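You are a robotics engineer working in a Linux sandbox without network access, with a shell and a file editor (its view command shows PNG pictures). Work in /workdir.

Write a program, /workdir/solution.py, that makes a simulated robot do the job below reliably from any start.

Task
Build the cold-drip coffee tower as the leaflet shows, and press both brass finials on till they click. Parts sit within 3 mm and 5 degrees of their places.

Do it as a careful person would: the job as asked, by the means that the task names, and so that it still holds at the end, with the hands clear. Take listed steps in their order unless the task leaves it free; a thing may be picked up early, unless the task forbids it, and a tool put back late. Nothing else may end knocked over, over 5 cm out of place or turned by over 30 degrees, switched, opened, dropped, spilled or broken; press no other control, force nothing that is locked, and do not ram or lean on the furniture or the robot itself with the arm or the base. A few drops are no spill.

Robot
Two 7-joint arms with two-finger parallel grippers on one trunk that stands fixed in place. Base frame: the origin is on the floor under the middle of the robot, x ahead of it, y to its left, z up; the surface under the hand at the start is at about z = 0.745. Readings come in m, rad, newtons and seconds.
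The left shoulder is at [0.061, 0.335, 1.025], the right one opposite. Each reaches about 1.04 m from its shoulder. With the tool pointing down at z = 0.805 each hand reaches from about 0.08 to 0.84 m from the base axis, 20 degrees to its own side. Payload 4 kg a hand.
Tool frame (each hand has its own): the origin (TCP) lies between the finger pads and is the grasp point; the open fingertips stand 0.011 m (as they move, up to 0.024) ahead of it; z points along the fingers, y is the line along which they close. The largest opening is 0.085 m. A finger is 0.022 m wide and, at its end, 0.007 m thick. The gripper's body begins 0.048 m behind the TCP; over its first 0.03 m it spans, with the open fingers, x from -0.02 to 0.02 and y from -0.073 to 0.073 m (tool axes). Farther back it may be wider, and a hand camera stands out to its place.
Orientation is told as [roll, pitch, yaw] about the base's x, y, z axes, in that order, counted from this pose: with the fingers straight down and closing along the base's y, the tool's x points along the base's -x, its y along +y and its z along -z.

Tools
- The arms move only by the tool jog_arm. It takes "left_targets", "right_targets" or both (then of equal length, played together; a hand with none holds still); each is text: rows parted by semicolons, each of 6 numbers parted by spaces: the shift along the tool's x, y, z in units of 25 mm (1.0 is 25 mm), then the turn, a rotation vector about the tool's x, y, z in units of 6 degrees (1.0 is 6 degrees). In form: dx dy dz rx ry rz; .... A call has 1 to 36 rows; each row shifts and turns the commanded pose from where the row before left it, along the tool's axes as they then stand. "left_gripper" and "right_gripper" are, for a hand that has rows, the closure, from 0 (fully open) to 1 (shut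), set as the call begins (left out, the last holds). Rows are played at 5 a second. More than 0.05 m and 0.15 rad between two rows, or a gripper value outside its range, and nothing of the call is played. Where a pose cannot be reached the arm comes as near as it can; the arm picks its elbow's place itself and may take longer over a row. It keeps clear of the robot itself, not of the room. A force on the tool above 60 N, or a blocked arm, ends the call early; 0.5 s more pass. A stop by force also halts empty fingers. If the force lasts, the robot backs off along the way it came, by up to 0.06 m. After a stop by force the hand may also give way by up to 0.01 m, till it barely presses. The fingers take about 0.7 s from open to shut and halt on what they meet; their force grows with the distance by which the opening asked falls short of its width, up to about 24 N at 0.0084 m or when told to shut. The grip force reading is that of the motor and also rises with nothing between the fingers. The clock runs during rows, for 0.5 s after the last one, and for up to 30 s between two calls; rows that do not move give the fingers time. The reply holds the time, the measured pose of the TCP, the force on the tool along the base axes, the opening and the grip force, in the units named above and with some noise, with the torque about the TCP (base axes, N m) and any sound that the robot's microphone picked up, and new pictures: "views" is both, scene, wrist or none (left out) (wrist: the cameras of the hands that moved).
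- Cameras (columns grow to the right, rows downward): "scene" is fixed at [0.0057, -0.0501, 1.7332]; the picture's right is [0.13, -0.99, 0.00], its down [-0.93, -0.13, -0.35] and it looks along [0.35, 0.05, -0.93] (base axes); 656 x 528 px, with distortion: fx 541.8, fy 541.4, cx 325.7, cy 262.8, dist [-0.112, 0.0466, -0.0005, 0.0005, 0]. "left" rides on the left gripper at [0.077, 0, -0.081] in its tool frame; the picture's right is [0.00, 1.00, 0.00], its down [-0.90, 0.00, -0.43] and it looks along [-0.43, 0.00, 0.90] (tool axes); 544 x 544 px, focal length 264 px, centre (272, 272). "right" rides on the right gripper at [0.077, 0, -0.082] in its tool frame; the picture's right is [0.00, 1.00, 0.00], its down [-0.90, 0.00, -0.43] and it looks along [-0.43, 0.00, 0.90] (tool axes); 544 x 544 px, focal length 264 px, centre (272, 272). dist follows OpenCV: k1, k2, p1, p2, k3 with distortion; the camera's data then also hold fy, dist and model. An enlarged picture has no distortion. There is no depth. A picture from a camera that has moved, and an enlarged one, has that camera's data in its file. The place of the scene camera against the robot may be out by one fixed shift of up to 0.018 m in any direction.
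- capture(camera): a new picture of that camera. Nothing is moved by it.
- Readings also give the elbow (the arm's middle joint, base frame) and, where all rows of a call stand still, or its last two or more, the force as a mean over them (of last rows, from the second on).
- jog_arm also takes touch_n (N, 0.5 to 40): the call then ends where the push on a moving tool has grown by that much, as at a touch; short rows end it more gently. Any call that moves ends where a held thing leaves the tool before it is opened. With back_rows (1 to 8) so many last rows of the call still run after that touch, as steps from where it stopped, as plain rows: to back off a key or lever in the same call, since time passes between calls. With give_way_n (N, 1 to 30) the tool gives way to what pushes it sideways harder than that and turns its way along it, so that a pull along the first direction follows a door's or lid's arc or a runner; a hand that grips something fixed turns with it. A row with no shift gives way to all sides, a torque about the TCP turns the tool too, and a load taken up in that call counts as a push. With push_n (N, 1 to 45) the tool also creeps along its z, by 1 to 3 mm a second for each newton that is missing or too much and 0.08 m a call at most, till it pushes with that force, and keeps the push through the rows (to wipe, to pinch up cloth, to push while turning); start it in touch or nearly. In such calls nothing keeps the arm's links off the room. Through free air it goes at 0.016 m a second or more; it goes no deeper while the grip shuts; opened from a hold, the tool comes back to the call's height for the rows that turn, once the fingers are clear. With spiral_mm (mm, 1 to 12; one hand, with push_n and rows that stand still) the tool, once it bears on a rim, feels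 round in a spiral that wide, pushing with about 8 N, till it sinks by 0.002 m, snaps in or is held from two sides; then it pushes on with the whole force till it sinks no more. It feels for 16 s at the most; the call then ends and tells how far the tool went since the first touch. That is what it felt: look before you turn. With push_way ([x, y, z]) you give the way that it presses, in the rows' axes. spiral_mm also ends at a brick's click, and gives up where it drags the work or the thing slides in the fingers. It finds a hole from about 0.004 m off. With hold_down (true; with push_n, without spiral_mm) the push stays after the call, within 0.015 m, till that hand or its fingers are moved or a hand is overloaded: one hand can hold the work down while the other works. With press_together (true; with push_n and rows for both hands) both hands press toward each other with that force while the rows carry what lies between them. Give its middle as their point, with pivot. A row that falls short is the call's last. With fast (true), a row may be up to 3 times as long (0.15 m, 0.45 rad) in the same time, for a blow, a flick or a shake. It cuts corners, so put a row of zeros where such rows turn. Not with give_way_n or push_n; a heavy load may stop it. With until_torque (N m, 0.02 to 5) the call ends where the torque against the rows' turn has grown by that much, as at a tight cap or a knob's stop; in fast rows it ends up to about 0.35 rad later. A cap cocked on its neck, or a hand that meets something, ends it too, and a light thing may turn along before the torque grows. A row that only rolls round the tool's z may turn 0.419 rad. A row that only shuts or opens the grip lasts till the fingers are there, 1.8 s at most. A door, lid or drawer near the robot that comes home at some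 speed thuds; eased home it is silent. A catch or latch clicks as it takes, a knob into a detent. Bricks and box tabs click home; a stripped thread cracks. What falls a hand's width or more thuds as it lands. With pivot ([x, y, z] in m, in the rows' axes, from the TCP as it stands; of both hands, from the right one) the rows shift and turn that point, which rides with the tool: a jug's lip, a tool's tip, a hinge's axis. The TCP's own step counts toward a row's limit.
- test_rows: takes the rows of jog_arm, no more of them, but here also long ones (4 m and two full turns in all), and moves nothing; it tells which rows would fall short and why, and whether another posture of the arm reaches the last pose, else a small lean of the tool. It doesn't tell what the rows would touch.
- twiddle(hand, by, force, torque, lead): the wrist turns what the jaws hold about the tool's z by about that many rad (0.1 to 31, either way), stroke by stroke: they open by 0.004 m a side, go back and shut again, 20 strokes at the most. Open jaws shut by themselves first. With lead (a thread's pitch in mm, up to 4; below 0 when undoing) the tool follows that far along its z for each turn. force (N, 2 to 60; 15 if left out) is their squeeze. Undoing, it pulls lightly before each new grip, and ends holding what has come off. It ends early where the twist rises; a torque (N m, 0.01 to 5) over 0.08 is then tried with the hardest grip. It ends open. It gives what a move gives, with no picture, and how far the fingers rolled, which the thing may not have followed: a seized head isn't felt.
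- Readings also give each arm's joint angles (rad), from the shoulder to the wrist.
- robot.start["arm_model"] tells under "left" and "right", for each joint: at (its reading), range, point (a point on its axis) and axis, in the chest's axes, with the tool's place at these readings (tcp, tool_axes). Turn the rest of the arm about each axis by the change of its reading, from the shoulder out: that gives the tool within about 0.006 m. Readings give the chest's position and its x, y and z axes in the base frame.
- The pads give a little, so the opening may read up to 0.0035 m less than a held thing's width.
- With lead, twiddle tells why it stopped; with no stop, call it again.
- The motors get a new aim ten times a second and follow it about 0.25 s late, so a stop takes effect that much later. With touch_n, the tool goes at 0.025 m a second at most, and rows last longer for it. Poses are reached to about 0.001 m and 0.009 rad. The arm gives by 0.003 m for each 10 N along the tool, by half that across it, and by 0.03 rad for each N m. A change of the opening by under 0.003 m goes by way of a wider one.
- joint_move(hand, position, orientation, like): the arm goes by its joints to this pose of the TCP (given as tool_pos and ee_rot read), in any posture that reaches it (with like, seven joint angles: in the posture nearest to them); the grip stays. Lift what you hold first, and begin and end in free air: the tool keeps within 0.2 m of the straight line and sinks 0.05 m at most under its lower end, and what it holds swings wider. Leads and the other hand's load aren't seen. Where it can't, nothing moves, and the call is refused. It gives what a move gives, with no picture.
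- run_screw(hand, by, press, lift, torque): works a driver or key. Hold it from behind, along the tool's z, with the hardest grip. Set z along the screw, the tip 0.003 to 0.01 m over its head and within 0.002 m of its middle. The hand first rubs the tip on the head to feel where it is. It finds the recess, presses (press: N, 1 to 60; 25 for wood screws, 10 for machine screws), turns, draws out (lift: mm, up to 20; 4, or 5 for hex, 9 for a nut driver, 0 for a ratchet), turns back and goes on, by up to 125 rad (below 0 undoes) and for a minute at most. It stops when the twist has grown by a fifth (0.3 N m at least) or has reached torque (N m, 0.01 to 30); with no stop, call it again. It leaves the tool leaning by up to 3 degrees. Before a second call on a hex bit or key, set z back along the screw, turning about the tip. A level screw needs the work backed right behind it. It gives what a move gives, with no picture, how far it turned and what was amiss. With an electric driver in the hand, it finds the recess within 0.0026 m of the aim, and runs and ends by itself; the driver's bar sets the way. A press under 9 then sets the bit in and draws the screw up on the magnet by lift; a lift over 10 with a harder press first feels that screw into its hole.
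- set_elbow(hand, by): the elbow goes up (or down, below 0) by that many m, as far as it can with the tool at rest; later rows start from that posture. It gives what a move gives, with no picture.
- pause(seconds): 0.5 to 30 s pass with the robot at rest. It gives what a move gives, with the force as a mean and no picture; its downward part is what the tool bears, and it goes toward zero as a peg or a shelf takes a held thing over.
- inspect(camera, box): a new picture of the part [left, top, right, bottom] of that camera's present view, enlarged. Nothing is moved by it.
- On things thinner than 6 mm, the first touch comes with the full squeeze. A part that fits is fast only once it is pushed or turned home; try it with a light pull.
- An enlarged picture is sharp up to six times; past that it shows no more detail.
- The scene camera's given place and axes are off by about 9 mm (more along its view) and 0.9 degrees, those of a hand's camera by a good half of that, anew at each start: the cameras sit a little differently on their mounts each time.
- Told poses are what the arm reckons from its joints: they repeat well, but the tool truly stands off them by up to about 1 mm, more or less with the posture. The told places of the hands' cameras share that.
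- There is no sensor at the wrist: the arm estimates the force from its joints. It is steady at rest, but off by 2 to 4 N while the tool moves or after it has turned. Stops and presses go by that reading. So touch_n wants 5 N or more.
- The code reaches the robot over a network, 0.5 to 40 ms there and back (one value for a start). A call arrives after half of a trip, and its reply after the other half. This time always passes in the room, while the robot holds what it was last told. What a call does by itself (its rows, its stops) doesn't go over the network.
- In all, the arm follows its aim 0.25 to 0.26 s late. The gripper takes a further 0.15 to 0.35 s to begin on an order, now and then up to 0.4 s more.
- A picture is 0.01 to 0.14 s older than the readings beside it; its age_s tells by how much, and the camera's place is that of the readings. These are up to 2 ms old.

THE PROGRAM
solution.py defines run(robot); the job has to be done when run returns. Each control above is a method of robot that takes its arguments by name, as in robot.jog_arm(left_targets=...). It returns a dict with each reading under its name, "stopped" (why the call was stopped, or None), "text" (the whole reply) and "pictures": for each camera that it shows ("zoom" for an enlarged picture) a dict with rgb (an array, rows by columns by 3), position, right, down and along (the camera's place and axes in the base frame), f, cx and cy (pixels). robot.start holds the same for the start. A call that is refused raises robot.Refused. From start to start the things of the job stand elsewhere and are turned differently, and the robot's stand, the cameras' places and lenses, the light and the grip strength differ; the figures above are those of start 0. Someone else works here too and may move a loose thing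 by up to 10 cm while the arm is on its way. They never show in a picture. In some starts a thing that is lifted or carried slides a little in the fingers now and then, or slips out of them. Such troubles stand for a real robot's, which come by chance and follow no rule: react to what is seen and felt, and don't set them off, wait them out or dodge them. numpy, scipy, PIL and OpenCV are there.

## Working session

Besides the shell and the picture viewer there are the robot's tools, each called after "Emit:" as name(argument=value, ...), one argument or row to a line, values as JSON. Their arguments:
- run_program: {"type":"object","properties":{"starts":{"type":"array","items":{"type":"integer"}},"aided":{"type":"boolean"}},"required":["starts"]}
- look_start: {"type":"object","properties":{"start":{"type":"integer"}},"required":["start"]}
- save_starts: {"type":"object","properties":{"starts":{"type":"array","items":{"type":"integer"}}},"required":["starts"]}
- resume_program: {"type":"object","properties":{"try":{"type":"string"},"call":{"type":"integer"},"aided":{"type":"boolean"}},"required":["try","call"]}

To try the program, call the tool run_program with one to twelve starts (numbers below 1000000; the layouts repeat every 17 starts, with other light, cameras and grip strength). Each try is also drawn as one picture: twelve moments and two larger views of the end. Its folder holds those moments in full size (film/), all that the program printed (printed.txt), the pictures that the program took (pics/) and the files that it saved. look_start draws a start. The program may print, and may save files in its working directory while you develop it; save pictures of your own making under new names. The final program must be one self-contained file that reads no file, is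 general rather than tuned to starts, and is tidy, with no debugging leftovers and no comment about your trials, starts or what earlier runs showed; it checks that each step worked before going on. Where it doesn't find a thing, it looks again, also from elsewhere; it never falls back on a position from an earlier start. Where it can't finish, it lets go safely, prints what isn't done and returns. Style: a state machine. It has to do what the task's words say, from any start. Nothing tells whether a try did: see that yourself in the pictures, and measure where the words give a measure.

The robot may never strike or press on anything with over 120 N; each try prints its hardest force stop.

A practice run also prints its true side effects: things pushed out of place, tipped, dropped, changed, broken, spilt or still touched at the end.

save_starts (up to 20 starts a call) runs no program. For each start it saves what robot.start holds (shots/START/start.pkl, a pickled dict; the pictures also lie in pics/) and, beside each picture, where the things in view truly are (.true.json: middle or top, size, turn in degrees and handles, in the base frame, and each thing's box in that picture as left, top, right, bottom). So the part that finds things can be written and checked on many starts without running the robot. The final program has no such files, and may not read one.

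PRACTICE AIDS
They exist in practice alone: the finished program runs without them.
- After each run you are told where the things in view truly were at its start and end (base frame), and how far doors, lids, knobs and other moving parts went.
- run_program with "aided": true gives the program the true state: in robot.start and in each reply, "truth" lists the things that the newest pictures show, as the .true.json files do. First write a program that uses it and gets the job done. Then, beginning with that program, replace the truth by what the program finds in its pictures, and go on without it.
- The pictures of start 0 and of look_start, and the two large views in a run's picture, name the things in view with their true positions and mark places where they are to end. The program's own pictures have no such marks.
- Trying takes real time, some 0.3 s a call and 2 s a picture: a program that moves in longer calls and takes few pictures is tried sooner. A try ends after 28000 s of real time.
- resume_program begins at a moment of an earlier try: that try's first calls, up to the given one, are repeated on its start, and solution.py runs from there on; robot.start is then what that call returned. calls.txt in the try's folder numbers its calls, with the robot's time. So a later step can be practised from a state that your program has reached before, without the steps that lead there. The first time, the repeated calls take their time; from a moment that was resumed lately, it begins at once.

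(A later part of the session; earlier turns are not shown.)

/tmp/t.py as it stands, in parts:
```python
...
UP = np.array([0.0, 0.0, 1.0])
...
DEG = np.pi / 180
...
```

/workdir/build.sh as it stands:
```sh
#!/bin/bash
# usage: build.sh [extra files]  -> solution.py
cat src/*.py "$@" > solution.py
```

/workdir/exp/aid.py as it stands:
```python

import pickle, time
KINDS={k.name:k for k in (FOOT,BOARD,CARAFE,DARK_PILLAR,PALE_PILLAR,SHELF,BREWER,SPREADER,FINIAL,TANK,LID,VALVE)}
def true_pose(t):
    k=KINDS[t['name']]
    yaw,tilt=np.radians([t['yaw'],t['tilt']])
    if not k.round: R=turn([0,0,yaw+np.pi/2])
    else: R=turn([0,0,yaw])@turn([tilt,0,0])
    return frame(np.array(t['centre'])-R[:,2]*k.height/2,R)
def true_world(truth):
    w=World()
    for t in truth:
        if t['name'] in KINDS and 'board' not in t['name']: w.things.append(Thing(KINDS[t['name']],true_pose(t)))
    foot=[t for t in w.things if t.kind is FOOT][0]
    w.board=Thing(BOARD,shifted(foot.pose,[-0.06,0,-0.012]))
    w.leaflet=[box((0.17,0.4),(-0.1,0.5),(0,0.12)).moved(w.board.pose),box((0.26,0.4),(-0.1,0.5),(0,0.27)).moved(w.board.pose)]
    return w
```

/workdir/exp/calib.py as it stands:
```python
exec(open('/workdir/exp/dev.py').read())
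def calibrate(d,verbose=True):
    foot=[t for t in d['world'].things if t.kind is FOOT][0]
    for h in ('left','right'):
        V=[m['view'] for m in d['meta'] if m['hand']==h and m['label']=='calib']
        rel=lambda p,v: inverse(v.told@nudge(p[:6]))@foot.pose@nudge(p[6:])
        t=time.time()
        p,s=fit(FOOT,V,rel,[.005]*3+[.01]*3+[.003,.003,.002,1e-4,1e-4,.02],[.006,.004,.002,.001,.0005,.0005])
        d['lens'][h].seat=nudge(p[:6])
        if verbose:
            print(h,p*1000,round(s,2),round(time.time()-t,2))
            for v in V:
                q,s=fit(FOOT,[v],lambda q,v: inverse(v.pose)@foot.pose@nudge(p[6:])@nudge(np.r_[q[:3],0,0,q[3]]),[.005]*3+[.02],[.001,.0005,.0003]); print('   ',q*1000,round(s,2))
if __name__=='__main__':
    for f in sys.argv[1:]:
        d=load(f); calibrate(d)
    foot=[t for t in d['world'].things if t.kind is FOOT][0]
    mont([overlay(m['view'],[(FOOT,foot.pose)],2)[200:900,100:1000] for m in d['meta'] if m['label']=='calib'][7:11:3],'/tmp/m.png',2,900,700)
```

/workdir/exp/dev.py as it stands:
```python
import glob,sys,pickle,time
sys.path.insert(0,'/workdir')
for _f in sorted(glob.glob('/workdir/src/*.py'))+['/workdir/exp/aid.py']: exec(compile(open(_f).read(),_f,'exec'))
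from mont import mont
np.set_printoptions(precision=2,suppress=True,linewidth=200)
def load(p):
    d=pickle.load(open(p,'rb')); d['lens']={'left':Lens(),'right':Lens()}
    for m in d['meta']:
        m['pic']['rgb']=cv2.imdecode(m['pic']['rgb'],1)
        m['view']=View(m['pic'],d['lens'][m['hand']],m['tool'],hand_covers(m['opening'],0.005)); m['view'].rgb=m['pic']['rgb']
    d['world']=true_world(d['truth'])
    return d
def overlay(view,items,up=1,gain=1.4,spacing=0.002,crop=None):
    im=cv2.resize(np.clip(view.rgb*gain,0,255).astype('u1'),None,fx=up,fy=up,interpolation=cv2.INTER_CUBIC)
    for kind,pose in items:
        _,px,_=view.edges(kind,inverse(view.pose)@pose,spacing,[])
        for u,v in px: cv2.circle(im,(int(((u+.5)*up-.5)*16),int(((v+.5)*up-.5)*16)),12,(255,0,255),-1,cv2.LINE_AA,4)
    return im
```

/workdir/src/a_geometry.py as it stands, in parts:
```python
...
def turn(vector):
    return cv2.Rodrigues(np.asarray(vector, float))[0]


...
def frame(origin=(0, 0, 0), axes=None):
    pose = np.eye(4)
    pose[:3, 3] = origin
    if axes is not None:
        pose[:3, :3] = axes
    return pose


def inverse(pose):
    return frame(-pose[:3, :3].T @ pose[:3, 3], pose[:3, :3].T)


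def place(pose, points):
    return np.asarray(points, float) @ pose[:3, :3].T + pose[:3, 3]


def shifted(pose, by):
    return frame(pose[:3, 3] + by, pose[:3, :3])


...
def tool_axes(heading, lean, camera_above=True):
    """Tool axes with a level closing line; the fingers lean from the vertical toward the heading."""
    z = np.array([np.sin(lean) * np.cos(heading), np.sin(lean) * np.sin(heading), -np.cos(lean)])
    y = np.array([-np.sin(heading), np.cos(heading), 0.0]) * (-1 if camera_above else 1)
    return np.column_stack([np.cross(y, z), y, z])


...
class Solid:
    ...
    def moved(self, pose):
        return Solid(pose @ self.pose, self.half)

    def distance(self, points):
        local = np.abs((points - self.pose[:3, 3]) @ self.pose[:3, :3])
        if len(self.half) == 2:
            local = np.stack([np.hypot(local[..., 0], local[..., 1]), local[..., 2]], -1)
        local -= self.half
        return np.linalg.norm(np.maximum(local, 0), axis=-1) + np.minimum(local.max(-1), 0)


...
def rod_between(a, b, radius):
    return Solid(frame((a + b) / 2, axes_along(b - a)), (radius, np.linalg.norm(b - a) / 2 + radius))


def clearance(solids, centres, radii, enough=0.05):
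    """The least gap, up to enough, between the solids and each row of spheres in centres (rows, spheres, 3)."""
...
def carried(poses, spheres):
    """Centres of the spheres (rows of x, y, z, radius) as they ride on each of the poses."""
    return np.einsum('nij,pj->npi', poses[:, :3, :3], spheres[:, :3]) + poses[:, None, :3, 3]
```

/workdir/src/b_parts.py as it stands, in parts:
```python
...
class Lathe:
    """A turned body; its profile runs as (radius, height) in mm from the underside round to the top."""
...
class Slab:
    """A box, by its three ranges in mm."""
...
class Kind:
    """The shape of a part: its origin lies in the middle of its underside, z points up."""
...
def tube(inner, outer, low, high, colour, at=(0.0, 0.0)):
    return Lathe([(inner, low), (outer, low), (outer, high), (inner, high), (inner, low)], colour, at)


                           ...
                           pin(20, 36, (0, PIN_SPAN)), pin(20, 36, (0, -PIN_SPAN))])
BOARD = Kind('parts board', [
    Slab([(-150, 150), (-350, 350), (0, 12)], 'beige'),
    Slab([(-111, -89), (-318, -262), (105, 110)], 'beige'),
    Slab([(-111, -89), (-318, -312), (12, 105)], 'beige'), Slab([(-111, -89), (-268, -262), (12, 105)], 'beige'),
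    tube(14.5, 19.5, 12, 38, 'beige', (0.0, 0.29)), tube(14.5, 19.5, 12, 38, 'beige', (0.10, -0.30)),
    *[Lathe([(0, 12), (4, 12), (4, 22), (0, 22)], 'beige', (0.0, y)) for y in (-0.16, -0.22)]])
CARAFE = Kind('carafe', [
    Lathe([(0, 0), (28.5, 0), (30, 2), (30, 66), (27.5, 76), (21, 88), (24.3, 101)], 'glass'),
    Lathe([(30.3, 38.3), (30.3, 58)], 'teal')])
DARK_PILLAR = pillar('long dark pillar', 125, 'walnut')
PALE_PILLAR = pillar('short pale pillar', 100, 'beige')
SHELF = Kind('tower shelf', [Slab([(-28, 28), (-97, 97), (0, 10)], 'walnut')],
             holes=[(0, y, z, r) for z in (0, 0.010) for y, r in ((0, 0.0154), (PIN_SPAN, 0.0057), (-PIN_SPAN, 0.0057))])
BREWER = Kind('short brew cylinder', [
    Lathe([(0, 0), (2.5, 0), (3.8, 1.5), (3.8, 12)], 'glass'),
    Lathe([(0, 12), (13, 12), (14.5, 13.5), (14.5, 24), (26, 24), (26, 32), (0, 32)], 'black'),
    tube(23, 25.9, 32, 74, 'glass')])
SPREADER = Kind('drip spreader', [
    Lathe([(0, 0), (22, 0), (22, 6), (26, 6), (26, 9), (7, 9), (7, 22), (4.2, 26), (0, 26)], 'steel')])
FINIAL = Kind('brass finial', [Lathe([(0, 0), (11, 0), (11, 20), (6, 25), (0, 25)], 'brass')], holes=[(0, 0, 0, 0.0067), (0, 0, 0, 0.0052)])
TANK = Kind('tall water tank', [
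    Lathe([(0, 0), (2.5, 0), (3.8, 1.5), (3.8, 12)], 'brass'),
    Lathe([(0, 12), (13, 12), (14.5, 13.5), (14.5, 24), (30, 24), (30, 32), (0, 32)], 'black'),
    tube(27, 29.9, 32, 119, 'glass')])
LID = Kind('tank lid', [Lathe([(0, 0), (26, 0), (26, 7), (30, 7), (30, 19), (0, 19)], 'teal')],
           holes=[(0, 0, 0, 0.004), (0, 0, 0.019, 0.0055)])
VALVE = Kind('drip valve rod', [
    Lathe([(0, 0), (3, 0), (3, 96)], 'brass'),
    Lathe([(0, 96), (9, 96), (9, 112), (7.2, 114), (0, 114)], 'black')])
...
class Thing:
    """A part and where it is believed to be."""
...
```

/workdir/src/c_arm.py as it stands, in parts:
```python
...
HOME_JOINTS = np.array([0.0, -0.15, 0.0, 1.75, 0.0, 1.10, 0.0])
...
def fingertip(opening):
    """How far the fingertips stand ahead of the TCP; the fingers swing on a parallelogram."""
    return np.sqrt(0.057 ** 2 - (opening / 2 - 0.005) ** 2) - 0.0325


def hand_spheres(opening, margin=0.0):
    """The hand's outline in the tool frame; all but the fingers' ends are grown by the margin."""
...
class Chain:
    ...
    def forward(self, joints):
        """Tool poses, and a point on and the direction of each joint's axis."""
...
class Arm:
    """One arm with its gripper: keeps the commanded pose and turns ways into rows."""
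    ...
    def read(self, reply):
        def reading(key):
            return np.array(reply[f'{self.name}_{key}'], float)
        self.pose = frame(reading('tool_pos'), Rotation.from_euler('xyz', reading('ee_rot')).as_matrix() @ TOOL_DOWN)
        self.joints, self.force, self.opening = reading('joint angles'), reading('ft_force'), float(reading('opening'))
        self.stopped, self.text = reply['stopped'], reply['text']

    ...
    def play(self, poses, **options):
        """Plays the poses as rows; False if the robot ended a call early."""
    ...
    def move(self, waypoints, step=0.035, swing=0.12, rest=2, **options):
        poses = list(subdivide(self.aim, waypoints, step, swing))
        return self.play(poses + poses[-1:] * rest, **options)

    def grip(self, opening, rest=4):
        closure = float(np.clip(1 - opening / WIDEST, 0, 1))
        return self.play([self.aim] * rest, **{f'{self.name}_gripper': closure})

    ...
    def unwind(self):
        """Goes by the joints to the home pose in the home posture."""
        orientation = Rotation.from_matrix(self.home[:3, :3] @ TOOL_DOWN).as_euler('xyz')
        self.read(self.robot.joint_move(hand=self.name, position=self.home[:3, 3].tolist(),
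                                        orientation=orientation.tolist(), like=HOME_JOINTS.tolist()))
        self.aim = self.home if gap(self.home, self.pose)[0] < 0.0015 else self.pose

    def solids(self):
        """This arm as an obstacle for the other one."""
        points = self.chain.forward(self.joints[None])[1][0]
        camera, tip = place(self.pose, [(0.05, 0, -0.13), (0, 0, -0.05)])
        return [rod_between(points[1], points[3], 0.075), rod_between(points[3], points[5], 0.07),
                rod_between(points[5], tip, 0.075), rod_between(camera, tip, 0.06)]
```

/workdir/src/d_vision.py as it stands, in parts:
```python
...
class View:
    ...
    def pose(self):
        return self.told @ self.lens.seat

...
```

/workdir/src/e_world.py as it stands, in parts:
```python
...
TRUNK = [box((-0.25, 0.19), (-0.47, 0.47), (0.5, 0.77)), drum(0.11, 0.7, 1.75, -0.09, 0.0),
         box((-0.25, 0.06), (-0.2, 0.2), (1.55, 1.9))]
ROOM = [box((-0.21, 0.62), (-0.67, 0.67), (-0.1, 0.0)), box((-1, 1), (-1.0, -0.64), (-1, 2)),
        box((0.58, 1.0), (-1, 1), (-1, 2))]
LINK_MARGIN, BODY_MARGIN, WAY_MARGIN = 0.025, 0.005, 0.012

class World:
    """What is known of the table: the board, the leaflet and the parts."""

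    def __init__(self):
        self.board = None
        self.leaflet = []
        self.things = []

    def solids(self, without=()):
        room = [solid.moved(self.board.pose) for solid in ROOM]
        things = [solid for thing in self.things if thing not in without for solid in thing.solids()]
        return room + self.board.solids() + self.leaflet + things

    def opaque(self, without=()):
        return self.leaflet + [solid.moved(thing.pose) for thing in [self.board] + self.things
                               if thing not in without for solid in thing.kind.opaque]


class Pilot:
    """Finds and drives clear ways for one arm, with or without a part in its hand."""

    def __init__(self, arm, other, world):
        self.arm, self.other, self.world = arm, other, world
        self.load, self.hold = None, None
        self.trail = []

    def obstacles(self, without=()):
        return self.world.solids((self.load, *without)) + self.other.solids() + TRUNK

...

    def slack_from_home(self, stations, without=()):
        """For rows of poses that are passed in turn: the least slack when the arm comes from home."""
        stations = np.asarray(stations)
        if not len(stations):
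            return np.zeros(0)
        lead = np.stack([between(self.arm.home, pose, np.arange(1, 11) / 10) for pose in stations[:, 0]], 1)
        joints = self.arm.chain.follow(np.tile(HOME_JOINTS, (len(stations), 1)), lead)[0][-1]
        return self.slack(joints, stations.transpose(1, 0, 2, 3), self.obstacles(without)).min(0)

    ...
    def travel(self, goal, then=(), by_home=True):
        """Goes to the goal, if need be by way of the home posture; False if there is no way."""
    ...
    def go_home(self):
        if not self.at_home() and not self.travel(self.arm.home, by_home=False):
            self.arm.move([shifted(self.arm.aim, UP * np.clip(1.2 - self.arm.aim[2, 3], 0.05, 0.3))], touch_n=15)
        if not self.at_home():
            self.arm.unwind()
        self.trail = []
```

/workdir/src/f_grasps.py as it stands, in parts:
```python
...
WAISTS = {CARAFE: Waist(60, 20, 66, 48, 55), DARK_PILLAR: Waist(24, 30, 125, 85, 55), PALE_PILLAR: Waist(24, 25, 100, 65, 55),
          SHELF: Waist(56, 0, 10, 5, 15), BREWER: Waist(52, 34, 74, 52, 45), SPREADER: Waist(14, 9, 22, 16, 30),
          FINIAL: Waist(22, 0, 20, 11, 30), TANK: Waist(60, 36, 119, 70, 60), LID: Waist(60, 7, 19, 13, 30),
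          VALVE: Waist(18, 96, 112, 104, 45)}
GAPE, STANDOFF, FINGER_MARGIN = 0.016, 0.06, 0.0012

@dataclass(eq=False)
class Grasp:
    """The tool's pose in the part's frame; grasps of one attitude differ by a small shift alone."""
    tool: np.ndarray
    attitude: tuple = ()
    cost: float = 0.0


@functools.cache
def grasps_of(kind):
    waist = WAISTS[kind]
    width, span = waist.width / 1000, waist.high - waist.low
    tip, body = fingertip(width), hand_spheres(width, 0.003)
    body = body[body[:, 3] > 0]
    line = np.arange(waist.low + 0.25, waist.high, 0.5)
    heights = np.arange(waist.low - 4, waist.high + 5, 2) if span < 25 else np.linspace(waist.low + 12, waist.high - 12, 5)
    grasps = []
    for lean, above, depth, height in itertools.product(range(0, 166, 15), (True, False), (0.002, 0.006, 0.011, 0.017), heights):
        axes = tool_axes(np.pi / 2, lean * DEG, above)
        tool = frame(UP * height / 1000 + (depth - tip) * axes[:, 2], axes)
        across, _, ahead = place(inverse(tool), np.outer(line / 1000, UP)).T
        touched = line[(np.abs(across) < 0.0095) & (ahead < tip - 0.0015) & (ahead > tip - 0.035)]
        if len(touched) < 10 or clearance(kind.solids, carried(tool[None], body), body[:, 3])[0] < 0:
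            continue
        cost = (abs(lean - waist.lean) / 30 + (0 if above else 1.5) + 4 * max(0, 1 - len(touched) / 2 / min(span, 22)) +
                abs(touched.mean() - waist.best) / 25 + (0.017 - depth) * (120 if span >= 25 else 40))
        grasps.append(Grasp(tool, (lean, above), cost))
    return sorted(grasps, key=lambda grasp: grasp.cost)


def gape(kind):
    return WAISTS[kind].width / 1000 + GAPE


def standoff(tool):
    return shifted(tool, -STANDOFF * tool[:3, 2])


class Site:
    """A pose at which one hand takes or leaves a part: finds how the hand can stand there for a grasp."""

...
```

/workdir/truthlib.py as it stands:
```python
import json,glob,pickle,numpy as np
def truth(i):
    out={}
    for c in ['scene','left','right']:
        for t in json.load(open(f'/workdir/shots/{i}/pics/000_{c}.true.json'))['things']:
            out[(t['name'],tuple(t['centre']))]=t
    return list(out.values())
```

View /tmp/m.png

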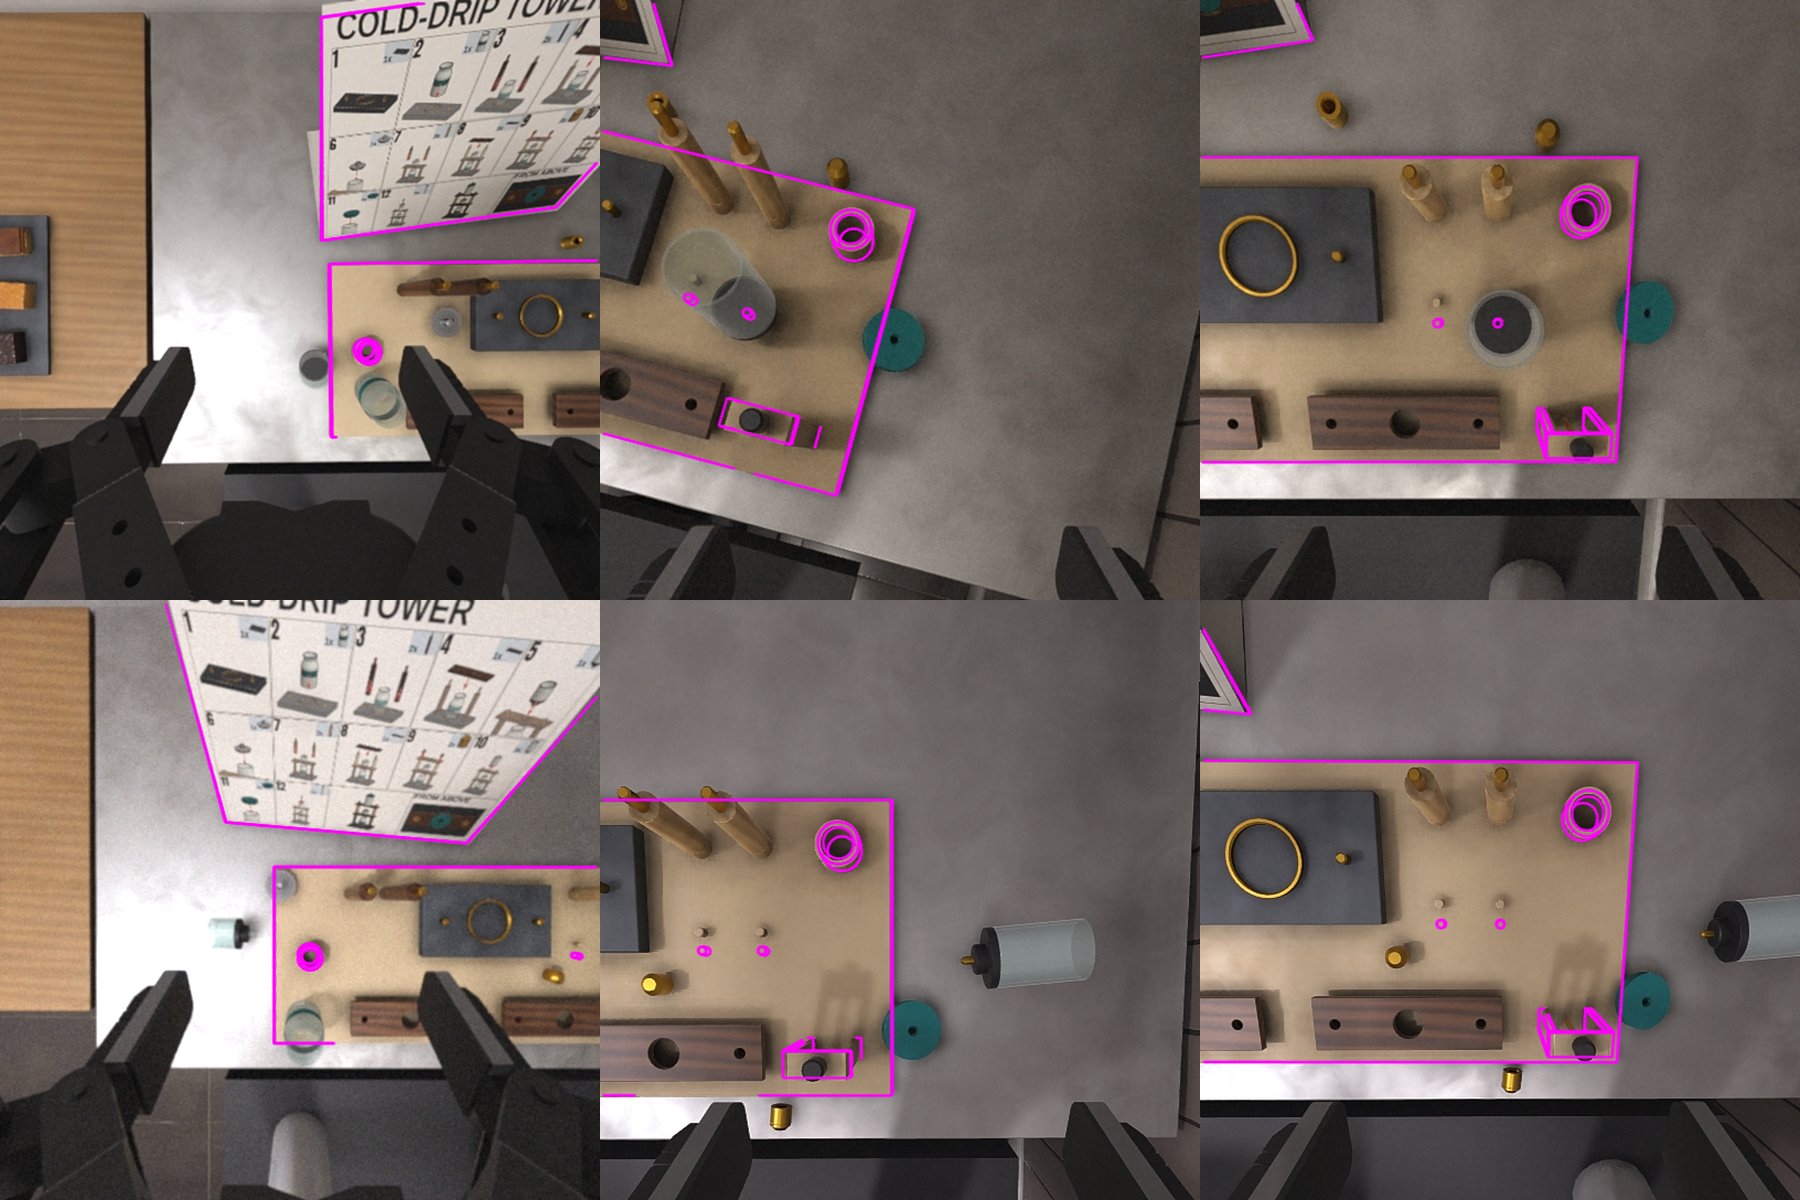

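```bash
cd /workdir && cat > /tmp/fix.py <<'E'
exec(open('/workdir/exp/calib.py').read().split("if __name__")[0])
D=[load(f'runs/008_start{s}/data.pkl') for s in (13,16)]
for d in D: calibrate(d,False)
def trial(name,mk,grid,at):
    res=[]
    for g in itertools.product(*grid):
        K=Kind('x',mk(*g)); r=[]
        for d in D:
            V=[m['view'] for m in d['meta']]; B=d['world'].board.pose
            p,s=fit(K,V,lambda p,v: inverse(v.pose)@B@frame([at[0]+p[0],at[1]+p[1],0]),[.005,.005],[.002,.001,.0006],d['world'].opaque([d['world'].board]))
            r.append((s,*(np.array(at)+p)*1000))
        res.append((np.mean([x[0] for x in r]),g,np.round(r,2).tolist()))
    res.sort(key=lambda x:-x[0]); print(name,*res[:3],sep='\n  ')
trial('peg',lambda r,h:[Lathe([(0,12),(r,12),(r,h),(0,h)],'')],[(4,4.6),(20,22,24,26)],(0.02,-0.16))
trial('ringL',lambda a,b,h:[tube(a,b,12,h,'')],[(14,15.4),(19.5,21),(36,38,40)],(0.0,0.29))
trial('ringR',lambda a,b,h:[tube(a,b,12,h,'')],[(14,15.4),(19.5,21),(36,38,40)],(0.1,-0.3))
trial('stand',lambda a,b,h:[Slab([(-a,a),(-b,b),(h-5,h)],'')],[(10,11,12),(27,29,31),(109,110)],(-0.1,-0.29))
E
python /tmp/fix.py
```

```text
peg
  (np.float64(0.4454643082936067), (4, 24), [[0.45, 19.53, -160.12], [0.44, 19.36, -160.16]])
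  (np.float64(0.4320746983789791), (4, 26), [[0.42, 19.45, -160.1], [0.45, 19.27, -159.83]])
  (np.float64(0.41692413878208306), (4, 22), [[0.41, 19.48, -159.88], [0.42, 19.13, -160.79]])
ringL
  (np.float64(0.4679344715578456), (15.4, 21, 38), [[0.45, -0.31, 291.84], [0.48, -0.07, 290.64]])
  (np.float64(0.4510769580645416), (15.4, 21, 36), [[0.46, -0.49, 291.76], [0.44, -0.06, 290.66]])
  (np.float64(0.449643931534186), (14, 21, 38), [[0.42, -0.2, 291.76], [0.48, 0.02, 290.53]])
ringR
  (np.float64(0.5717134796531063), (15.4, 21, 40), [[0.53, 99.81, -300.27], [0.61, 99.58, -299.26]])
  (np.float64(0.5627750365919129), (15.4, 21, 38), [[0.55, 100.17, -300.54], [0.58, 99.85, -299.23]])
  (np.float64(0.5189190390711294), (15.4, 21, 36), [[0.51, 100.62, -300.71], [0.53, 100.12, -299.21]])
stand
  (np.float64(0.438047848364476), (12, 27, 110), [[0.42, -100.58, -287.37], [0.46, -101.3, -292.85]])
  (np.float64(0.41466709821162123), (12, 27, 109), [[0.39, -100.85, -287.67], [0.44, -101.4, -292.36]])
  (np.float64(0.41465347728758867), (12, 29, 110), [[0.4, -100.57, -294.4], [0.43, -101.3, -293.98]])
```

```bash
cd /workdir && python - <<'E'
import re
s=open('src/b_parts.py').read()
a=s.index("BOARD = Kind("); b=s.index("CARAFE = Kind(")
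s=s[:a]+'''BOARD = Kind('parts board', [
    Slab([(-150, 150), (-350, 350), (0, 12)], 'beige'),
    Slab([(-112, -88), (-315, -265), (105, 110)], 'beige'),
    Slab([(-112, -88), (-315, -309), (12, 105)], 'beige'), Slab([(-112, -88), (-271, -265), (12, 105)], 'beige'),
    tube(15.4, 21, 12, 39, 'beige', (0.0, 0.29)), tube(15.4, 21, 12, 39, 'beige', (0.10, -0.30)),
    *[Lathe([(0, 12), (4, 12), (4, 25), (0, 25)], 'beige', (0.02, y)) for y in (-0.16, -0.22)]])
LEAFLET = Kind('leaflet', [Slab([(-1, 1), (-210, 210), (0, 297)], 'white')])
LEAFLET_LEAN = 27 * DEG
'''+s[b:]
open('src/b_parts.py','w').write(s)

s=open('src/e_world.py').read()
a=s.index("class World"); b=s.index("class Pilot")
s=s[:a]+'''class World:
    """What is known of the table: the board, the foot, and all things (these two and the leaflet among them)."""

    def __init__(self):
        self.board = self.foot = None
        self.things = []

    def solids(self, without=()):
        room = [solid.moved(self.board.pose) for solid in ROOM]
        return room + [solid for thing in self.things if thing not in without for solid in thing.solids()]

    def opaque(self, without=()):
        return [solid.moved(thing.pose) for thing in self.things if thing not in without for solid in thing.kind.opaque]


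'''+s[b:]
s=s.replace('''    def slack_from_home(self, stations, without=()):''','''    def slack_from_home(self, stations, solids):''').replace("self.obstacles(without)).min(0)","solids).min(0)")
open('src/e_world.py','w').write(s)

s=open('exp/aid.py').read()
a=s.index("    w.board=Thing")
s=s[:a]+'''    w.foot=foot; foot.built=True
    w.board=Thing(BOARD,shifted(foot.pose,[-0.06,0,-0.012]),True); w.things.append(w.board)
    l=[t for t in truth if 'leaflet' in t['name']]
    c,yaw=(l[0]['centre'],l[0]['yaw']) if l else (foot.pose[:3,3]+[0.25,0.24,0],-95)
    w.things.append(Thing(LEAFLET,frame([c[0],c[1],0.745],turn([0,0,np.radians(yaw+90)]))@frame([-0.0935,0,0],turn([0,LEAFLET_LEAN,0])),True))
    return w
'''
open('exp/aid.py','w').write(s)

s=open('src/f_grasps.py').read()
a=s.index("@dataclass(eq=False)\nclass Grasp"); 
s=s[:a]+'''@dataclass(eq=False)
class Grasp:
    """The tool's pose in the part's frame; grasps of one attitude (lean, camera above) differ by a shift alone."""
    tool: np.ndarray
    attitude: tuple = ()
    cost: float = 0.0


@functools.cache
def grasps_of(kind):
    """Lists of the kind's grasps, one for each attitude; lists and grasps run from the best on."""
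    waist = WAISTS[kind]
    width, span = waist.width / 1000, waist.high - waist.low
    tip, body = fingertip(width), hand_spheres(width, 0.003)
    body = body[body[:, 3] > 0]
    line = np.arange(waist.low + 0.25, waist.high, 0.5)
    heights = np.arange(waist.low - 4, waist.high + 5, 2) if span < 25 else np.linspace(waist.low + 12, waist.high - 12, 5)
    families = []
    for lean, above in itertools.product(range(0, 181, 15), (True, False)):
        axes, family = tool_axes(np.pi / 2, lean * DEG, above), []
        for depth, height in itertools.product((0.002, 0.006, 0.011, 0.017), heights):
            tool = frame(UP * height / 1000 + (depth - tip) * axes[:, 2], axes)
            across, _, ahead = place(inverse(tool), np.outer(line / 1000, UP)).T
            touched = line[(np.abs(across) < 0.0095) & (ahead < tip - 0.0015) & (ahead > tip - 0.035)]
            if len(touched) >= 10 and clearance(kind.solids, carried(tool[None], body), body[:, 3])[0] > 0:
                cost = (abs(lean - waist.lean) / 30 + (0 if above else 1.5) + abs(touched.mean() - waist.best) / 25 +
                        4 * max(0, 1 - len(touched) / 2 / min(span, 22)) + (0.017 - depth) * (120 if span >= 25 else 40))
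                family.append(Grasp(tool, (lean, above), cost))
        families.append(sorted(family, key=lambda grasp: grasp.cost))
    return sorted(filter(None, families), key=lambda family: family[0].cost)


def gape(kind):
    return WAISTS[kind].width / 1000 + GAPE


def standoff(tool):
    return shifted(tool, -STANDOFF * tool[:3, 2])


class Site:
    """A pose at which one hand takes or leaves a part: finds how the hand can stand there for a grasp."""

    def __init__(self, pilot, thing, pose, lift):
        self.pilot, self.thing, self.pose, self.lift = pilot, thing, pose, lift
        turns = np.arange(0, 360, 15 if thing.kind.round else 180) * DEG
        if abs(pose[2, 2]) < 0.8 and thing.kind.round:
            turns = np.arctan2(pose[2, 1], pose[2, 0]) + np.array([-100, -90, -80, 80, 90, 100]) * DEG
        self.turned = np.array([pose @ frame(axes=turn(UP * angle)) for angle in turns])
        middle = place(pose, UP * thing.kind.height / 2)
        self.all = pilot.world.solids([thing]) + TRUNK
        self.solids = [solid for solid in self.all if solid.distance(middle) < 0.4]
        self.own = [solid.moved(pose) for solid in thing.kind.solids]
        self.opened = hand_spheres(gape(thing.kind), BODY_MARGIN)
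        self.shut = hand_spheres(gape(thing.kind) - GAPE, BODY_MARGIN)
        self.eases = {}

    def ease(self, grasp):
        """The turns of the part about its axis at which the arm has slack with this attitude, and their costs."""
        if grasp.attitude not in self.eases:
            tools = self.turned @ grasp.tool
            sound = (np.abs(tools[:, 2, 1]) < 0.4) & (tools[:, 2, 2] < 0.3)
            stations = [[shifted(tool, UP * self.lift), tool, standoff(tool)] for tool in tools[sound]]
            slack = self.pilot.slack_from_home(stations, self.all)
            costs = 3 * (1 - slack) ** 2 + 3 * np.abs(tools[sound, 2, 1])
            self.eases[grasp.attitude] = self.turned[sound][slack > 0.03], costs[slack > 0.03]
        return self.eases[grasp.attitude]

    def finger_room(self, family):
        """For each grasp of a family: the most room that the fingertips have at any turn."""
        tools = (self.ease(family[0])[0] @ np.array([grasp.tool for grasp in family])[:, None]).reshape(-1, 4, 4)
        tips = self.shut[self.shut[:, 2] == self.shut[:, 2].max()]
        return clearance(self.solids, carried(tools, tips), tips[:, 3], 0.015).reshape(len(family), -1).max(1)

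    def options(self, grasp):
        """Costs and tool poses of the clear ways to stand with this grasp, the best first."""
        turned, costs = self.ease(grasp)
        tools, room = turned @ grasp.tool, np.full(len(costs), 0.015)
        checks = [(self.shut, self.solids, 0, 0)]
        checks += [(self.opened, self.solids + self.own, back, 0) for back in (0, 0.015, 0.035, STANDOFF)]
        checks += [(self.shut, self.solids, 0, up) for up in np.arange(0.02, self.lift + 0.01, 0.02)]
        for spheres, solids, back, up in checks:
            poses = tools.copy()
            poses[:, :3, 3] += UP * up - back * poses[:, :3, 2]
            room = np.minimum(room, clearance(solids, carried(poses, spheres), spheres[:, 3], 0.015))
            clear = room > FINGER_MARGIN
            tools, room, costs = tools[clear], room[clear], costs[clear]
        body = self.opened[self.opened[:, 3] > 0]
        costs = costs + 0.003 / room + 0.02 / np.maximum(clearance(self.solids, carried(tools, body), body[:, 3], 0.04), 0.004)
        return [(costs[i], tools[i]) for i in np.argsort(costs)]


@dataclass
class Transfer:
    """How one hand takes a part and where it leaves it."""
    cost: float
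    pilot: Pilot
    thing: Thing
    grasp: Grasp
    take: np.ndarray
    leave: np.ndarray


def best_transfer(source, goal, limit=np.inf, barred=()):
    """The cheapest grasp that suits both sites and costs less than the limit, or None."""
    best = None
    for family in grasps_of(source.thing.kind):
        least = family[0].cost + 1.4
        for site in (source, goal):
            least += site.ease(family[0])[1].min(initial=np.inf) if least < limit else 0
        if least >= limit or (source.pilot, family[0].attitude) in barred:
            continue
        rooms = np.array([source.finger_room(family), goal.finger_room(family)])
        merit = np.array([grasp.cost for grasp in family]) + (0.003 / np.maximum(rooms, 1e-6)).sum(0)
        for grasp in [family[i] for i in np.argsort(merit) if rooms[:, i].min() > FINGER_MARGIN][:4]:
            takes = source.options(grasp) if least - family[0].cost + grasp.cost < limit else []
            leaves = takes and goal.options(grasp)
            if leaves and grasp.cost + takes[0][0] + leaves[0][0] < limit:
                limit = grasp.cost + takes[0][0] + leaves[0][0]
                best = Transfer(limit, source.pilot, source.thing, grasp, takes[0][1], leaves[0][1])
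    return best
'''
open('src/f_grasps.py','w').write(s)
E
python exp/plantest.py 0 4 16
```

```text
carafe 26
long dark pillar 24
short pale pillar 26
tower shelf 20
short brew cylinder 26
drip spreader 26
brass finial 26
tall water tank 26
tank lid 26
drip valve rod 22
start 0 [ 0.45 -0.03  0.76] 17
  carafe               l (45, True) cost 4.2 (1.3)  -96/ 45   30/ 45 h 59 t 2.6 
  long dark pillar     r (45, True) cost 2.8 (0.7)  105/ 45  -30/ 45 h 100 t 4.0 
  long dark pillar     l (45, True) cost 3.1 (0.7) -105/ 45   30/ 45 h 100 t 1.2 
  tower shelf          r (15, True) cost 1.8 (0.0)   90/ 14   90/ 14 h 17 t 0.7 
  short brew cylinder  r (30, True) cost 2.4 (0.6)   99/ 30   90/ 29 h 57 t 1.6 
  drip spreader        r (15, True) cost 5.6 (2.7)   63/ 14   90/ 14 h 38 t 3.4 
  short pale pillar    r (45, True) cost 3.1 (0.4)  105/ 45  -14/ 45 h 67 t 4.2 
  short pale pillar    r (45, True) cost 2.6 (0.4)  105/ 45  105/ 45 h 67 t 1.1 
  tower shelf          l (15, True) cost 2.1 (0.0)  -90/ 14  -90/ 14 h 17 t 0.3 
  brass finial         r (30, True) cost 5.0 (1.3)  135/ 30  105/ 29 h 30 t 4.4 
  brass finial         r (0, True) cost 5.3 (2.4)   -1/  0  105/  0 h 29 t 2.8 
  tall water tank      r (60, True) cost 3.0 (0.3)  110/ 59  105/ 59 h 78 t 1.4 
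  tank lid             r (15, True) cost 6.0 (2.9)   59/ 14   90/ 14 h 30 t 2.2 
  drip valve rod       l (45, True) cost 6.1 (2.0)  -90/ 45  -90/ 45 h 125 t 1.5 
start 4 [0.69 0.03 0.76] 17
  carafe               l (60, True) cost 2.5 (0.4)  -72/ 59   14/ 59 h 55 t 0.4 
  long dark pillar     l (45, True) cost 2.6 (0.6)   44/ 45  -59/ 45 h 82 t 1.2 
  long dark pillar     l (60, True) cost 2.7 (0.7)  -75/ 59   30/ 59 h 99 t 0.7 
  tower shelf          l (15, True) cost 2.5 (0.0)   90/ 14  -90/ 14 h 17 t 1.0 
  short brew cylinder  r (45, True) cost 1.9 (0.1)   22/ 45   90/ 45 h 56 t 0.8 
  drip spreader        l (15, True) cost 5.5 (2.7)  -89/ 15  -30/ 14 h 38 t 1.2 
  short pale pillar    r (45, True) cost 2.8 (0.4)   59/ 45  -14/ 45 h 67 t 3.3 
  short pale pillar    r (45, True) cost 2.7 (0.4)   29/ 45   90/ 45 h 67 t 1.6 
  tower shelf          l (30, True) cost 4.7 (0.5)  -90/ 29  -90/ 29 h 16 t 0.8 
  brass finial         l (45, True) cost 6.2 (2.1)  -32/ 45  -45/ 45 h 29 t 3.6 
  brass finial         r (30, True) cost 6.9 (2.2)   61/ 29   30/ 29 h 31 t 1.6 
  tall water tank      r (60, True) cost 3.0 (0.3)   73/ 59    0/ 59 h 78 t 1.4 
  tank lid             r (30, True) cost 6.6 (1.8)  138/ 29   30/ 29 h 25 t 1.5 
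  drip valve rod       l (60, True) cost 6.2 (3.4)    0/ 59  -59/ 59 h 123 t 2.2 
start 16 [0.45 0.03 0.76] 17
  carafe               r (60, True) cost 3.2 (0.4)   86/ 60  135/ 59 h 55 t 1.3 
  long dark pillar     r (45, True) cost 2.9 (0.7)  105/ 45  -30/ 45 h 100 t 2.7 
  long dark pillar     r (45, True) cost 2.9 (0.7)   14/ 45   90/ 45 h 100 t 1.0 
  tower shelf          r (15, True) cost 1.8 (0.0)   90/ 14   90/ 14 h 17 t 0.7 
  short brew cylinder  l (60, True) cost 4.2 (0.9)   89/ 30 -105/ 59 h 64 t 1.0 lying
  drip spreader        l (15, True) cost 5.5 (2.7)  -93/ 14 -150/ 14 h 38 t 1.9 
  short pale pillar    l (45, True) cost 2.8 (0.4)   29/ 45 -105/ 45 h 67 t 4.1 
  short pale pillar    r (45, True) cost 2.4 (0.4)  119/ 45  105/ 45 h 67 t 1.0 
  tower shelf          l (15, True) cost 2.7 (0.0)  -90/ 14  -90/ 14 h 17 t 0.6 
  brass finial         l (30, True) cost 4.5 (1.3)   23/ 29 -105/ 29 h 30 t 3.1 
  brass finial         l (75, False) cost 12.9 (4.7)   -4/ 14   14/ 75 h 21 t 1.0 lying
  NONE tall water tank [ 0.37 -0.39  0.78] [ 0.09 -1.    0.  ] t 0.8
  tank lid             l (15, True) cost 9.1 (2.9)   -8/ 22  -90/ 14 h 30 t 1.4 
  drip valve rod       l (45, True) cost 6.1 (2.0)  -90/ 45  -90/ 45 h 125 t 1.9 
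```

```bash
cd /workdir && python - <<'E'
s=open('src/f_grasps.py').read()
s=s.replace("self.all = pilot.world.solids([thing]) + TRUNK","self.all = pilot.world.solids([thing]) + TRUNK + pilot.other.solids(HOME_JOINTS)")
open('src/f_grasps.py','w').write(s)
s=open('src/c_arm.py').read()
a=s.index("    def solids(self):")
s=s[:a]+'''    def solids(self, joints=None):
        """This arm as an obstacle for the other one, as it stands or in the given posture."""
        (tool,), (points,), _ = self.chain.forward((self.joints if joints is None else joints)[None])
        camera, tip = place(tool, [(0.05, 0, -0.13), (0, 0, -0.05)])
        return [rod_between(points[1], points[3], 0.075), rod_between(points[3], points[5], 0.07),
                rod_between(points[5], tip, 0.075), rod_between(camera, tip, 0.06)]
'''
open('src/c_arm.py','w').write(s)
E
cat > exp/asm1.py <<'E'
STEPS=[(CARAFE,0,20,5),(DARK_PILLAR,75,20,16),(DARK_PILLAR,-75,20,16),(SHELF,0,145,26),(BREWER,0,131,24),(SPREADER,0,199,6),
 (PALE_PILLAR,75,155,16),(PALE_PILLAR,-75,155,16),(SHELF,0,255,26),(FINIAL,75,265,16),(FINIAL,-75,265,16),(TANK,0,241,24),(LID,0,353,7),(VALVE,0,276,96)]
def run(robot):
    np.set_printoptions(precision=1,suppress=True,linewidth=200)
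    W=true_world(robot.start['truth'])
    L,R=Arm(robot,'left'),Arm(robot,'right')
    P=[Pilot(L,R,W),Pilot(R,L,W)]
    meta=[]
    def snap(a,label,box,**kw):
        r=robot.inspect(camera=a.name,box=[int(v) for v in box]); p=dict(r['pictures']['zoom'])
        p['rgb']=cv2.imencode('.png',p['rgb'])[1]
        meta.append(dict(label=label,hand=a.name,pic=p,tool=a.pose,joints=a.joints,opening=a.opening,truth=r.get('truth'),**kw))
        pickle.dump(dict(meta=meta,truth=robot.start['truth']),open('data.pkl','wb'))
    def log(a,label,ref):
        print('   %-8s'%label,(a.pose[:3,3]-ref[:3,3])*1000,'F',a.force,'open %.1f'%(a.opening*1000),a.stopped,[l for l in a.text.split('\n') if 'sound' in l.lower() or 'click' in l.lower()])
    for p in P:
        a=p.arm; a.move([shifted(a.aim,[0,0,max(0,1.10-a.aim[2,3])])]); a.unwind(); a.play([a.aim]*2)
    for n,(kind,y,z,depth) in enumerate(STEPS):
        T=W.foot.pose@frame((0,y/1000,z/1000)); lift=0.11 if kind is VALVE else 0.04; depth/=1000
        best=None
        for t in [t for t in W.things if t.kind is kind and not t.built]:
            for p in P:
                best=best_transfer(Site(p,t,t.pose,lift),Site(p,t,T,depth+0.02),best.cost if best else np.inf) or best
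        p,t=best.pilot,best.thing; a=p.arm
        print(n,kind.name,a.name,best.grasp.attitude,round(best.cost,1))
        for q in P:
            if q is not p: q.go_home()
        a.grip(gape(kind),1)
        if not p.travel(standoff(best.take),[best.take,shifted(best.take,UP*lift)]): print('no way'); return
        snap(a,'pre',[72,20,472,420],step=n,true=t.pose)
        a.move([best.take],step=0.015); log(a,'at',best.take)
        a.grip(0,6); log(a,'shut',best.take)
        p.load,p.hold=t,inverse(best.grasp.tool)
        a.move([shifted(best.take,UP*lift)],step=0.012); log(a,'lifted',best.take)
        snap(a,'held',[72,70,472,470],step=n,hold=p.hold)
        hover=shifted(best.leave,UP*(depth+0.02))
        if not p.travel(hover,[best.leave]): print('no way'); return
        a.move([shifted(best.leave,UP*(depth+0.004))],step=0.008); log(a,'hover',best.leave)
        snap(a,'hover',[0,0,544,544],step=n,hold=p.hold,target=T)
        a.move([shifted(best.leave,-UP*0.003)],step=0.003 if kind is VALVE else 0.001,touch_n=8); log(a,'down',best.leave)
        if n==0 or kind is FINIAL: print(a.text)
        if kind is FINIAL:
            for f in (10,15,20,25,30):
                a.play([a.aim]*6,push_n=f,push_way=(-a.aim[2,:3]).tolist()); log(a,'push%d'%f,best.leave)
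                if 'click' in a.text: print(a.text); break
        a.play([a.aim]*3); log(a,'rest',best.leave)
        a.grip(gape(kind),4); log(a,'open',best.leave)
        p.load=None; t.pose=T; t.built=True
        a.move([standoff(a.aim)],step=0.015)
        snap(a,'after',[0,0,544,544],step=n,target=T)
        tr=[x for x in meta[-1]['truth'] if x['name']==kind.name]
        if tr:
            x=min(tr,key=lambda x:np.linalg.norm(x['centre']-t.middle())); print('   true',(x['centre']-t.middle())*1000,x['tilt'],x['yaw'])
    for q in P: q.go_home()
    print('cpu',time.process_time())
E
./build.sh exp/aid.py exp/asm1.py
```

```text
(no output)
```

Emit:
run_program(
  starts=[7],
  aided=true,
)

```text
start 7: the program ran to its end; ended at 633 s after 376 calls; force stops 0; side effects: none; picture: runs/009_start7/film.png
truly, at the start (base frame, m): carafe middle [0.472, 0.263, 0.807], turned 38.0 degrees; long dark pillar middle [0.49, 0.145, 0.832], turned -90.0 degrees; short pale pillar middle [0.49, -0.235, 0.82], turned -90.0 degrees; tower shelf middle [0.285, 0.05, 0.774], turned -90.0 degrees; long dark pillar middle [0.49, 0.085, 0.832], turned -90.0 degrees; short pale pillar middle [0.49, -0.295, 0.82], turned -90.0 degrees; tower shelf middle [0.285, -0.2, 0.774], turned -90.0 degrees; short brew cylinder middle [0.316, 0.269, 0.794], turned 59.0 degrees; drip spreader middle [0.409, 0.14, 0.77], turned -112.0 degrees; tall water tank middle [0.575, -0.367, 0.804], turned 146.0 degrees; tank lid middle [0.401, -0.457, 0.754], turned -19.0 degrees; drip valve rod middle [0.285, -0.365, 0.816], turned -90.0 degrees; brass finial middle [0.369, -0.339, 0.769], turned 46.0 degrees; brass finial middle [0.3, -0.469, 0.757], turned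 154.0 degrees; slate foot middle [0.445, -0.075, 0.775], turned -90.0 degrees; drip tower leaflet middle [0.694, 0.179, 0.878], turned -102.0 degrees
truly, at the end (base frame, m): carafe middle [0.445, -0.074, 0.827], turned 150.0 degrees; long dark pillar middle [0.445, -0.15, 0.852], turned -15.0 degrees; short pale pillar middle [0.446, -0.15, 0.975], turned -74.0 degrees; tower shelf middle [0.446, -0.076, 1.017], turned -90.0 degrees; long dark pillar middle [0.445, 0.0, 0.852], turned 137.0 degrees; short pale pillar middle [0.445, 0.0, 0.975], turned -89.0 degrees; tower shelf middle [0.445, -0.074, 0.907], turned -90.0 degrees; short brew cylinder middle [0.446, -0.075, 0.925], turned 93.0 degrees; drip spreader middle [0.445, -0.074, 0.968], turned 60.0 degrees; tall water tank middle [0.446, -0.075, 1.057], turned 150.0 degrees; tank lid middle [0.446, -0.075, 1.119], turned -179.0 degrees; drip valve rod middle [0.445, -0.075, 1.09], turned -90.0 degrees; brass finial middle [0.445, 0.0, 1.035], turned 22.0 degrees; brass finial middle [0.446, -0.15, 1.035], turned 91.0 degrees; drip tower leaflet middle [0.694, 0.179, 0.878], turned -102.0 degrees
 1.618, -0.75, 1.552, -0.995]
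right_elbow: [0.193, -0.2389, 1.4139]
right joints allow a turn about the tool's z of: [2.269, -4.189]
chest position: [0.0001, 0.0002, 1.0248]
chest axes: [[1.0, 0.0, 0.0], [0.0, 1.0, 0.0], [0.0, 0.0, 1.0]]
heard: snap
stopped in row 23 (right hand): the force on the tool changed by as much as was asked; the commanded pose now lies on the row's line, as far along as the tool got
   push10   [ 0.3 -1.1  1. ] F [ 0.7 -0.1  9.9] open 22.0 None []
   push15   [ 0.4 -1.   0.9] F [ 0.  -0.5 14.6] open 22.0 None []
   push20   [ 0.7 -0.9 -2.1] F [-0.1 -1.6 18.7] open 22.0 None []
   push25   [ 0.2 -1.1 -3.9] F [-1.4  0.3 24.3] open 22.0 None []
   push30   [ 0.5 -1.1 -4. ] F [-2.5  0.2 29. ] open 22.0 None []
   rest     [ 0.5 -1.1 -4. ] F [-2.4  0.2 29.2] open 22.0 None []
   open     [ 0.5 -1.1 -3.7] F [0.7 0.8 2.3] open 38.0 None []
   true [1.  0.  0.5] 0 91.0
11 tall water tank right (45, True) 4.0
   at       [ 0.2  0.4 -0.3] F [-1.   2.4  0.6] open 76.0 None []
   shut     [0.2 0.4 0. ] F [-0.8  1.5  1.2] open 59.2 None []
   lifted   [-0.2  0.4 40.3] F [-0.1  2.6 -1.4] open 59.2 None []
   hover    [ 0.4  0.3 28.4] F [-2.3  1.1 -1. ] open 59.2 None []
   down     [ 0.6  0.4 -0.8] F [0.7 0.4 2.8] open 59.2 None []
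   rest     [ 0.6  0.4 -0.8] F [0.7 0.2 3. ] open 59.2 None []
   open     [ 0.5  0.2 -2.3] F [-0.3 -0.3 -0.8] open 76.8 None []
   true [ 1.   0.  -0.5] 0 150.0
12 tank lid right (15, True) 5.6
   at       [ 0.7 -0.8 -0.3] F [ 3.9 -2.3  1.7] open 76.8 None []
   shut     [ 0.8 -0.7  0.1] F [3.5 0.  1.9] open 60.1 None []
   lifted   [ 1.  -0.7 39.7] F [2.9 0.2 0.5] open 60.1 None []
   hover    [ 0.6 -0.4 10.6] F [ 2.1 -0.5 -0.2] open 60.1 None []
   down     [ 0.  -0.4 -0.8] F [-0.6  2.3  6.3] open 60.1 None []
   rest     [ 0.  -0.5 -0.9] F [-1.1  2.3  6.4] open 60.1 None []
   open     [ 0.1 -0.3 -0.8] F [ 0.4 -0.1  1.6] open 76.0 None []
   true [ 1.  -1.  -0.5] 0 -179.0
13 drip valve rod left (45, True) 6.0
   at       [-0.9  0.5  0.3] F [ 1.1 -1.  -1. ] open 34.5 None []
   shut     [-0.8  0.5  0.7] F [ 1.7 -1.   0. ] open 17.9 None []
   lifted   [ -0.4   0.7 111.1] F [-0.4 -0.7 -1.8] open 17.9 None []
   hover    [ -0.1   0.7 101. ] F [ 1.1  0.1 -0.9] open 17.9 None []
   down     [-0.3  0.8  0.2] F [-0.5  0.8 10.9] open 17.9 None []
   rest     [-0.3  0.8  0.2] F [-0.7  0.5 10.9] open 17.9 None []
   open     [-0.3  0.9  0.3] F [-0.1 -0.3  0.3] open 33.5 None []
   true [0. 0. 0.] 0 -90.0
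cpu 57.695155122
```

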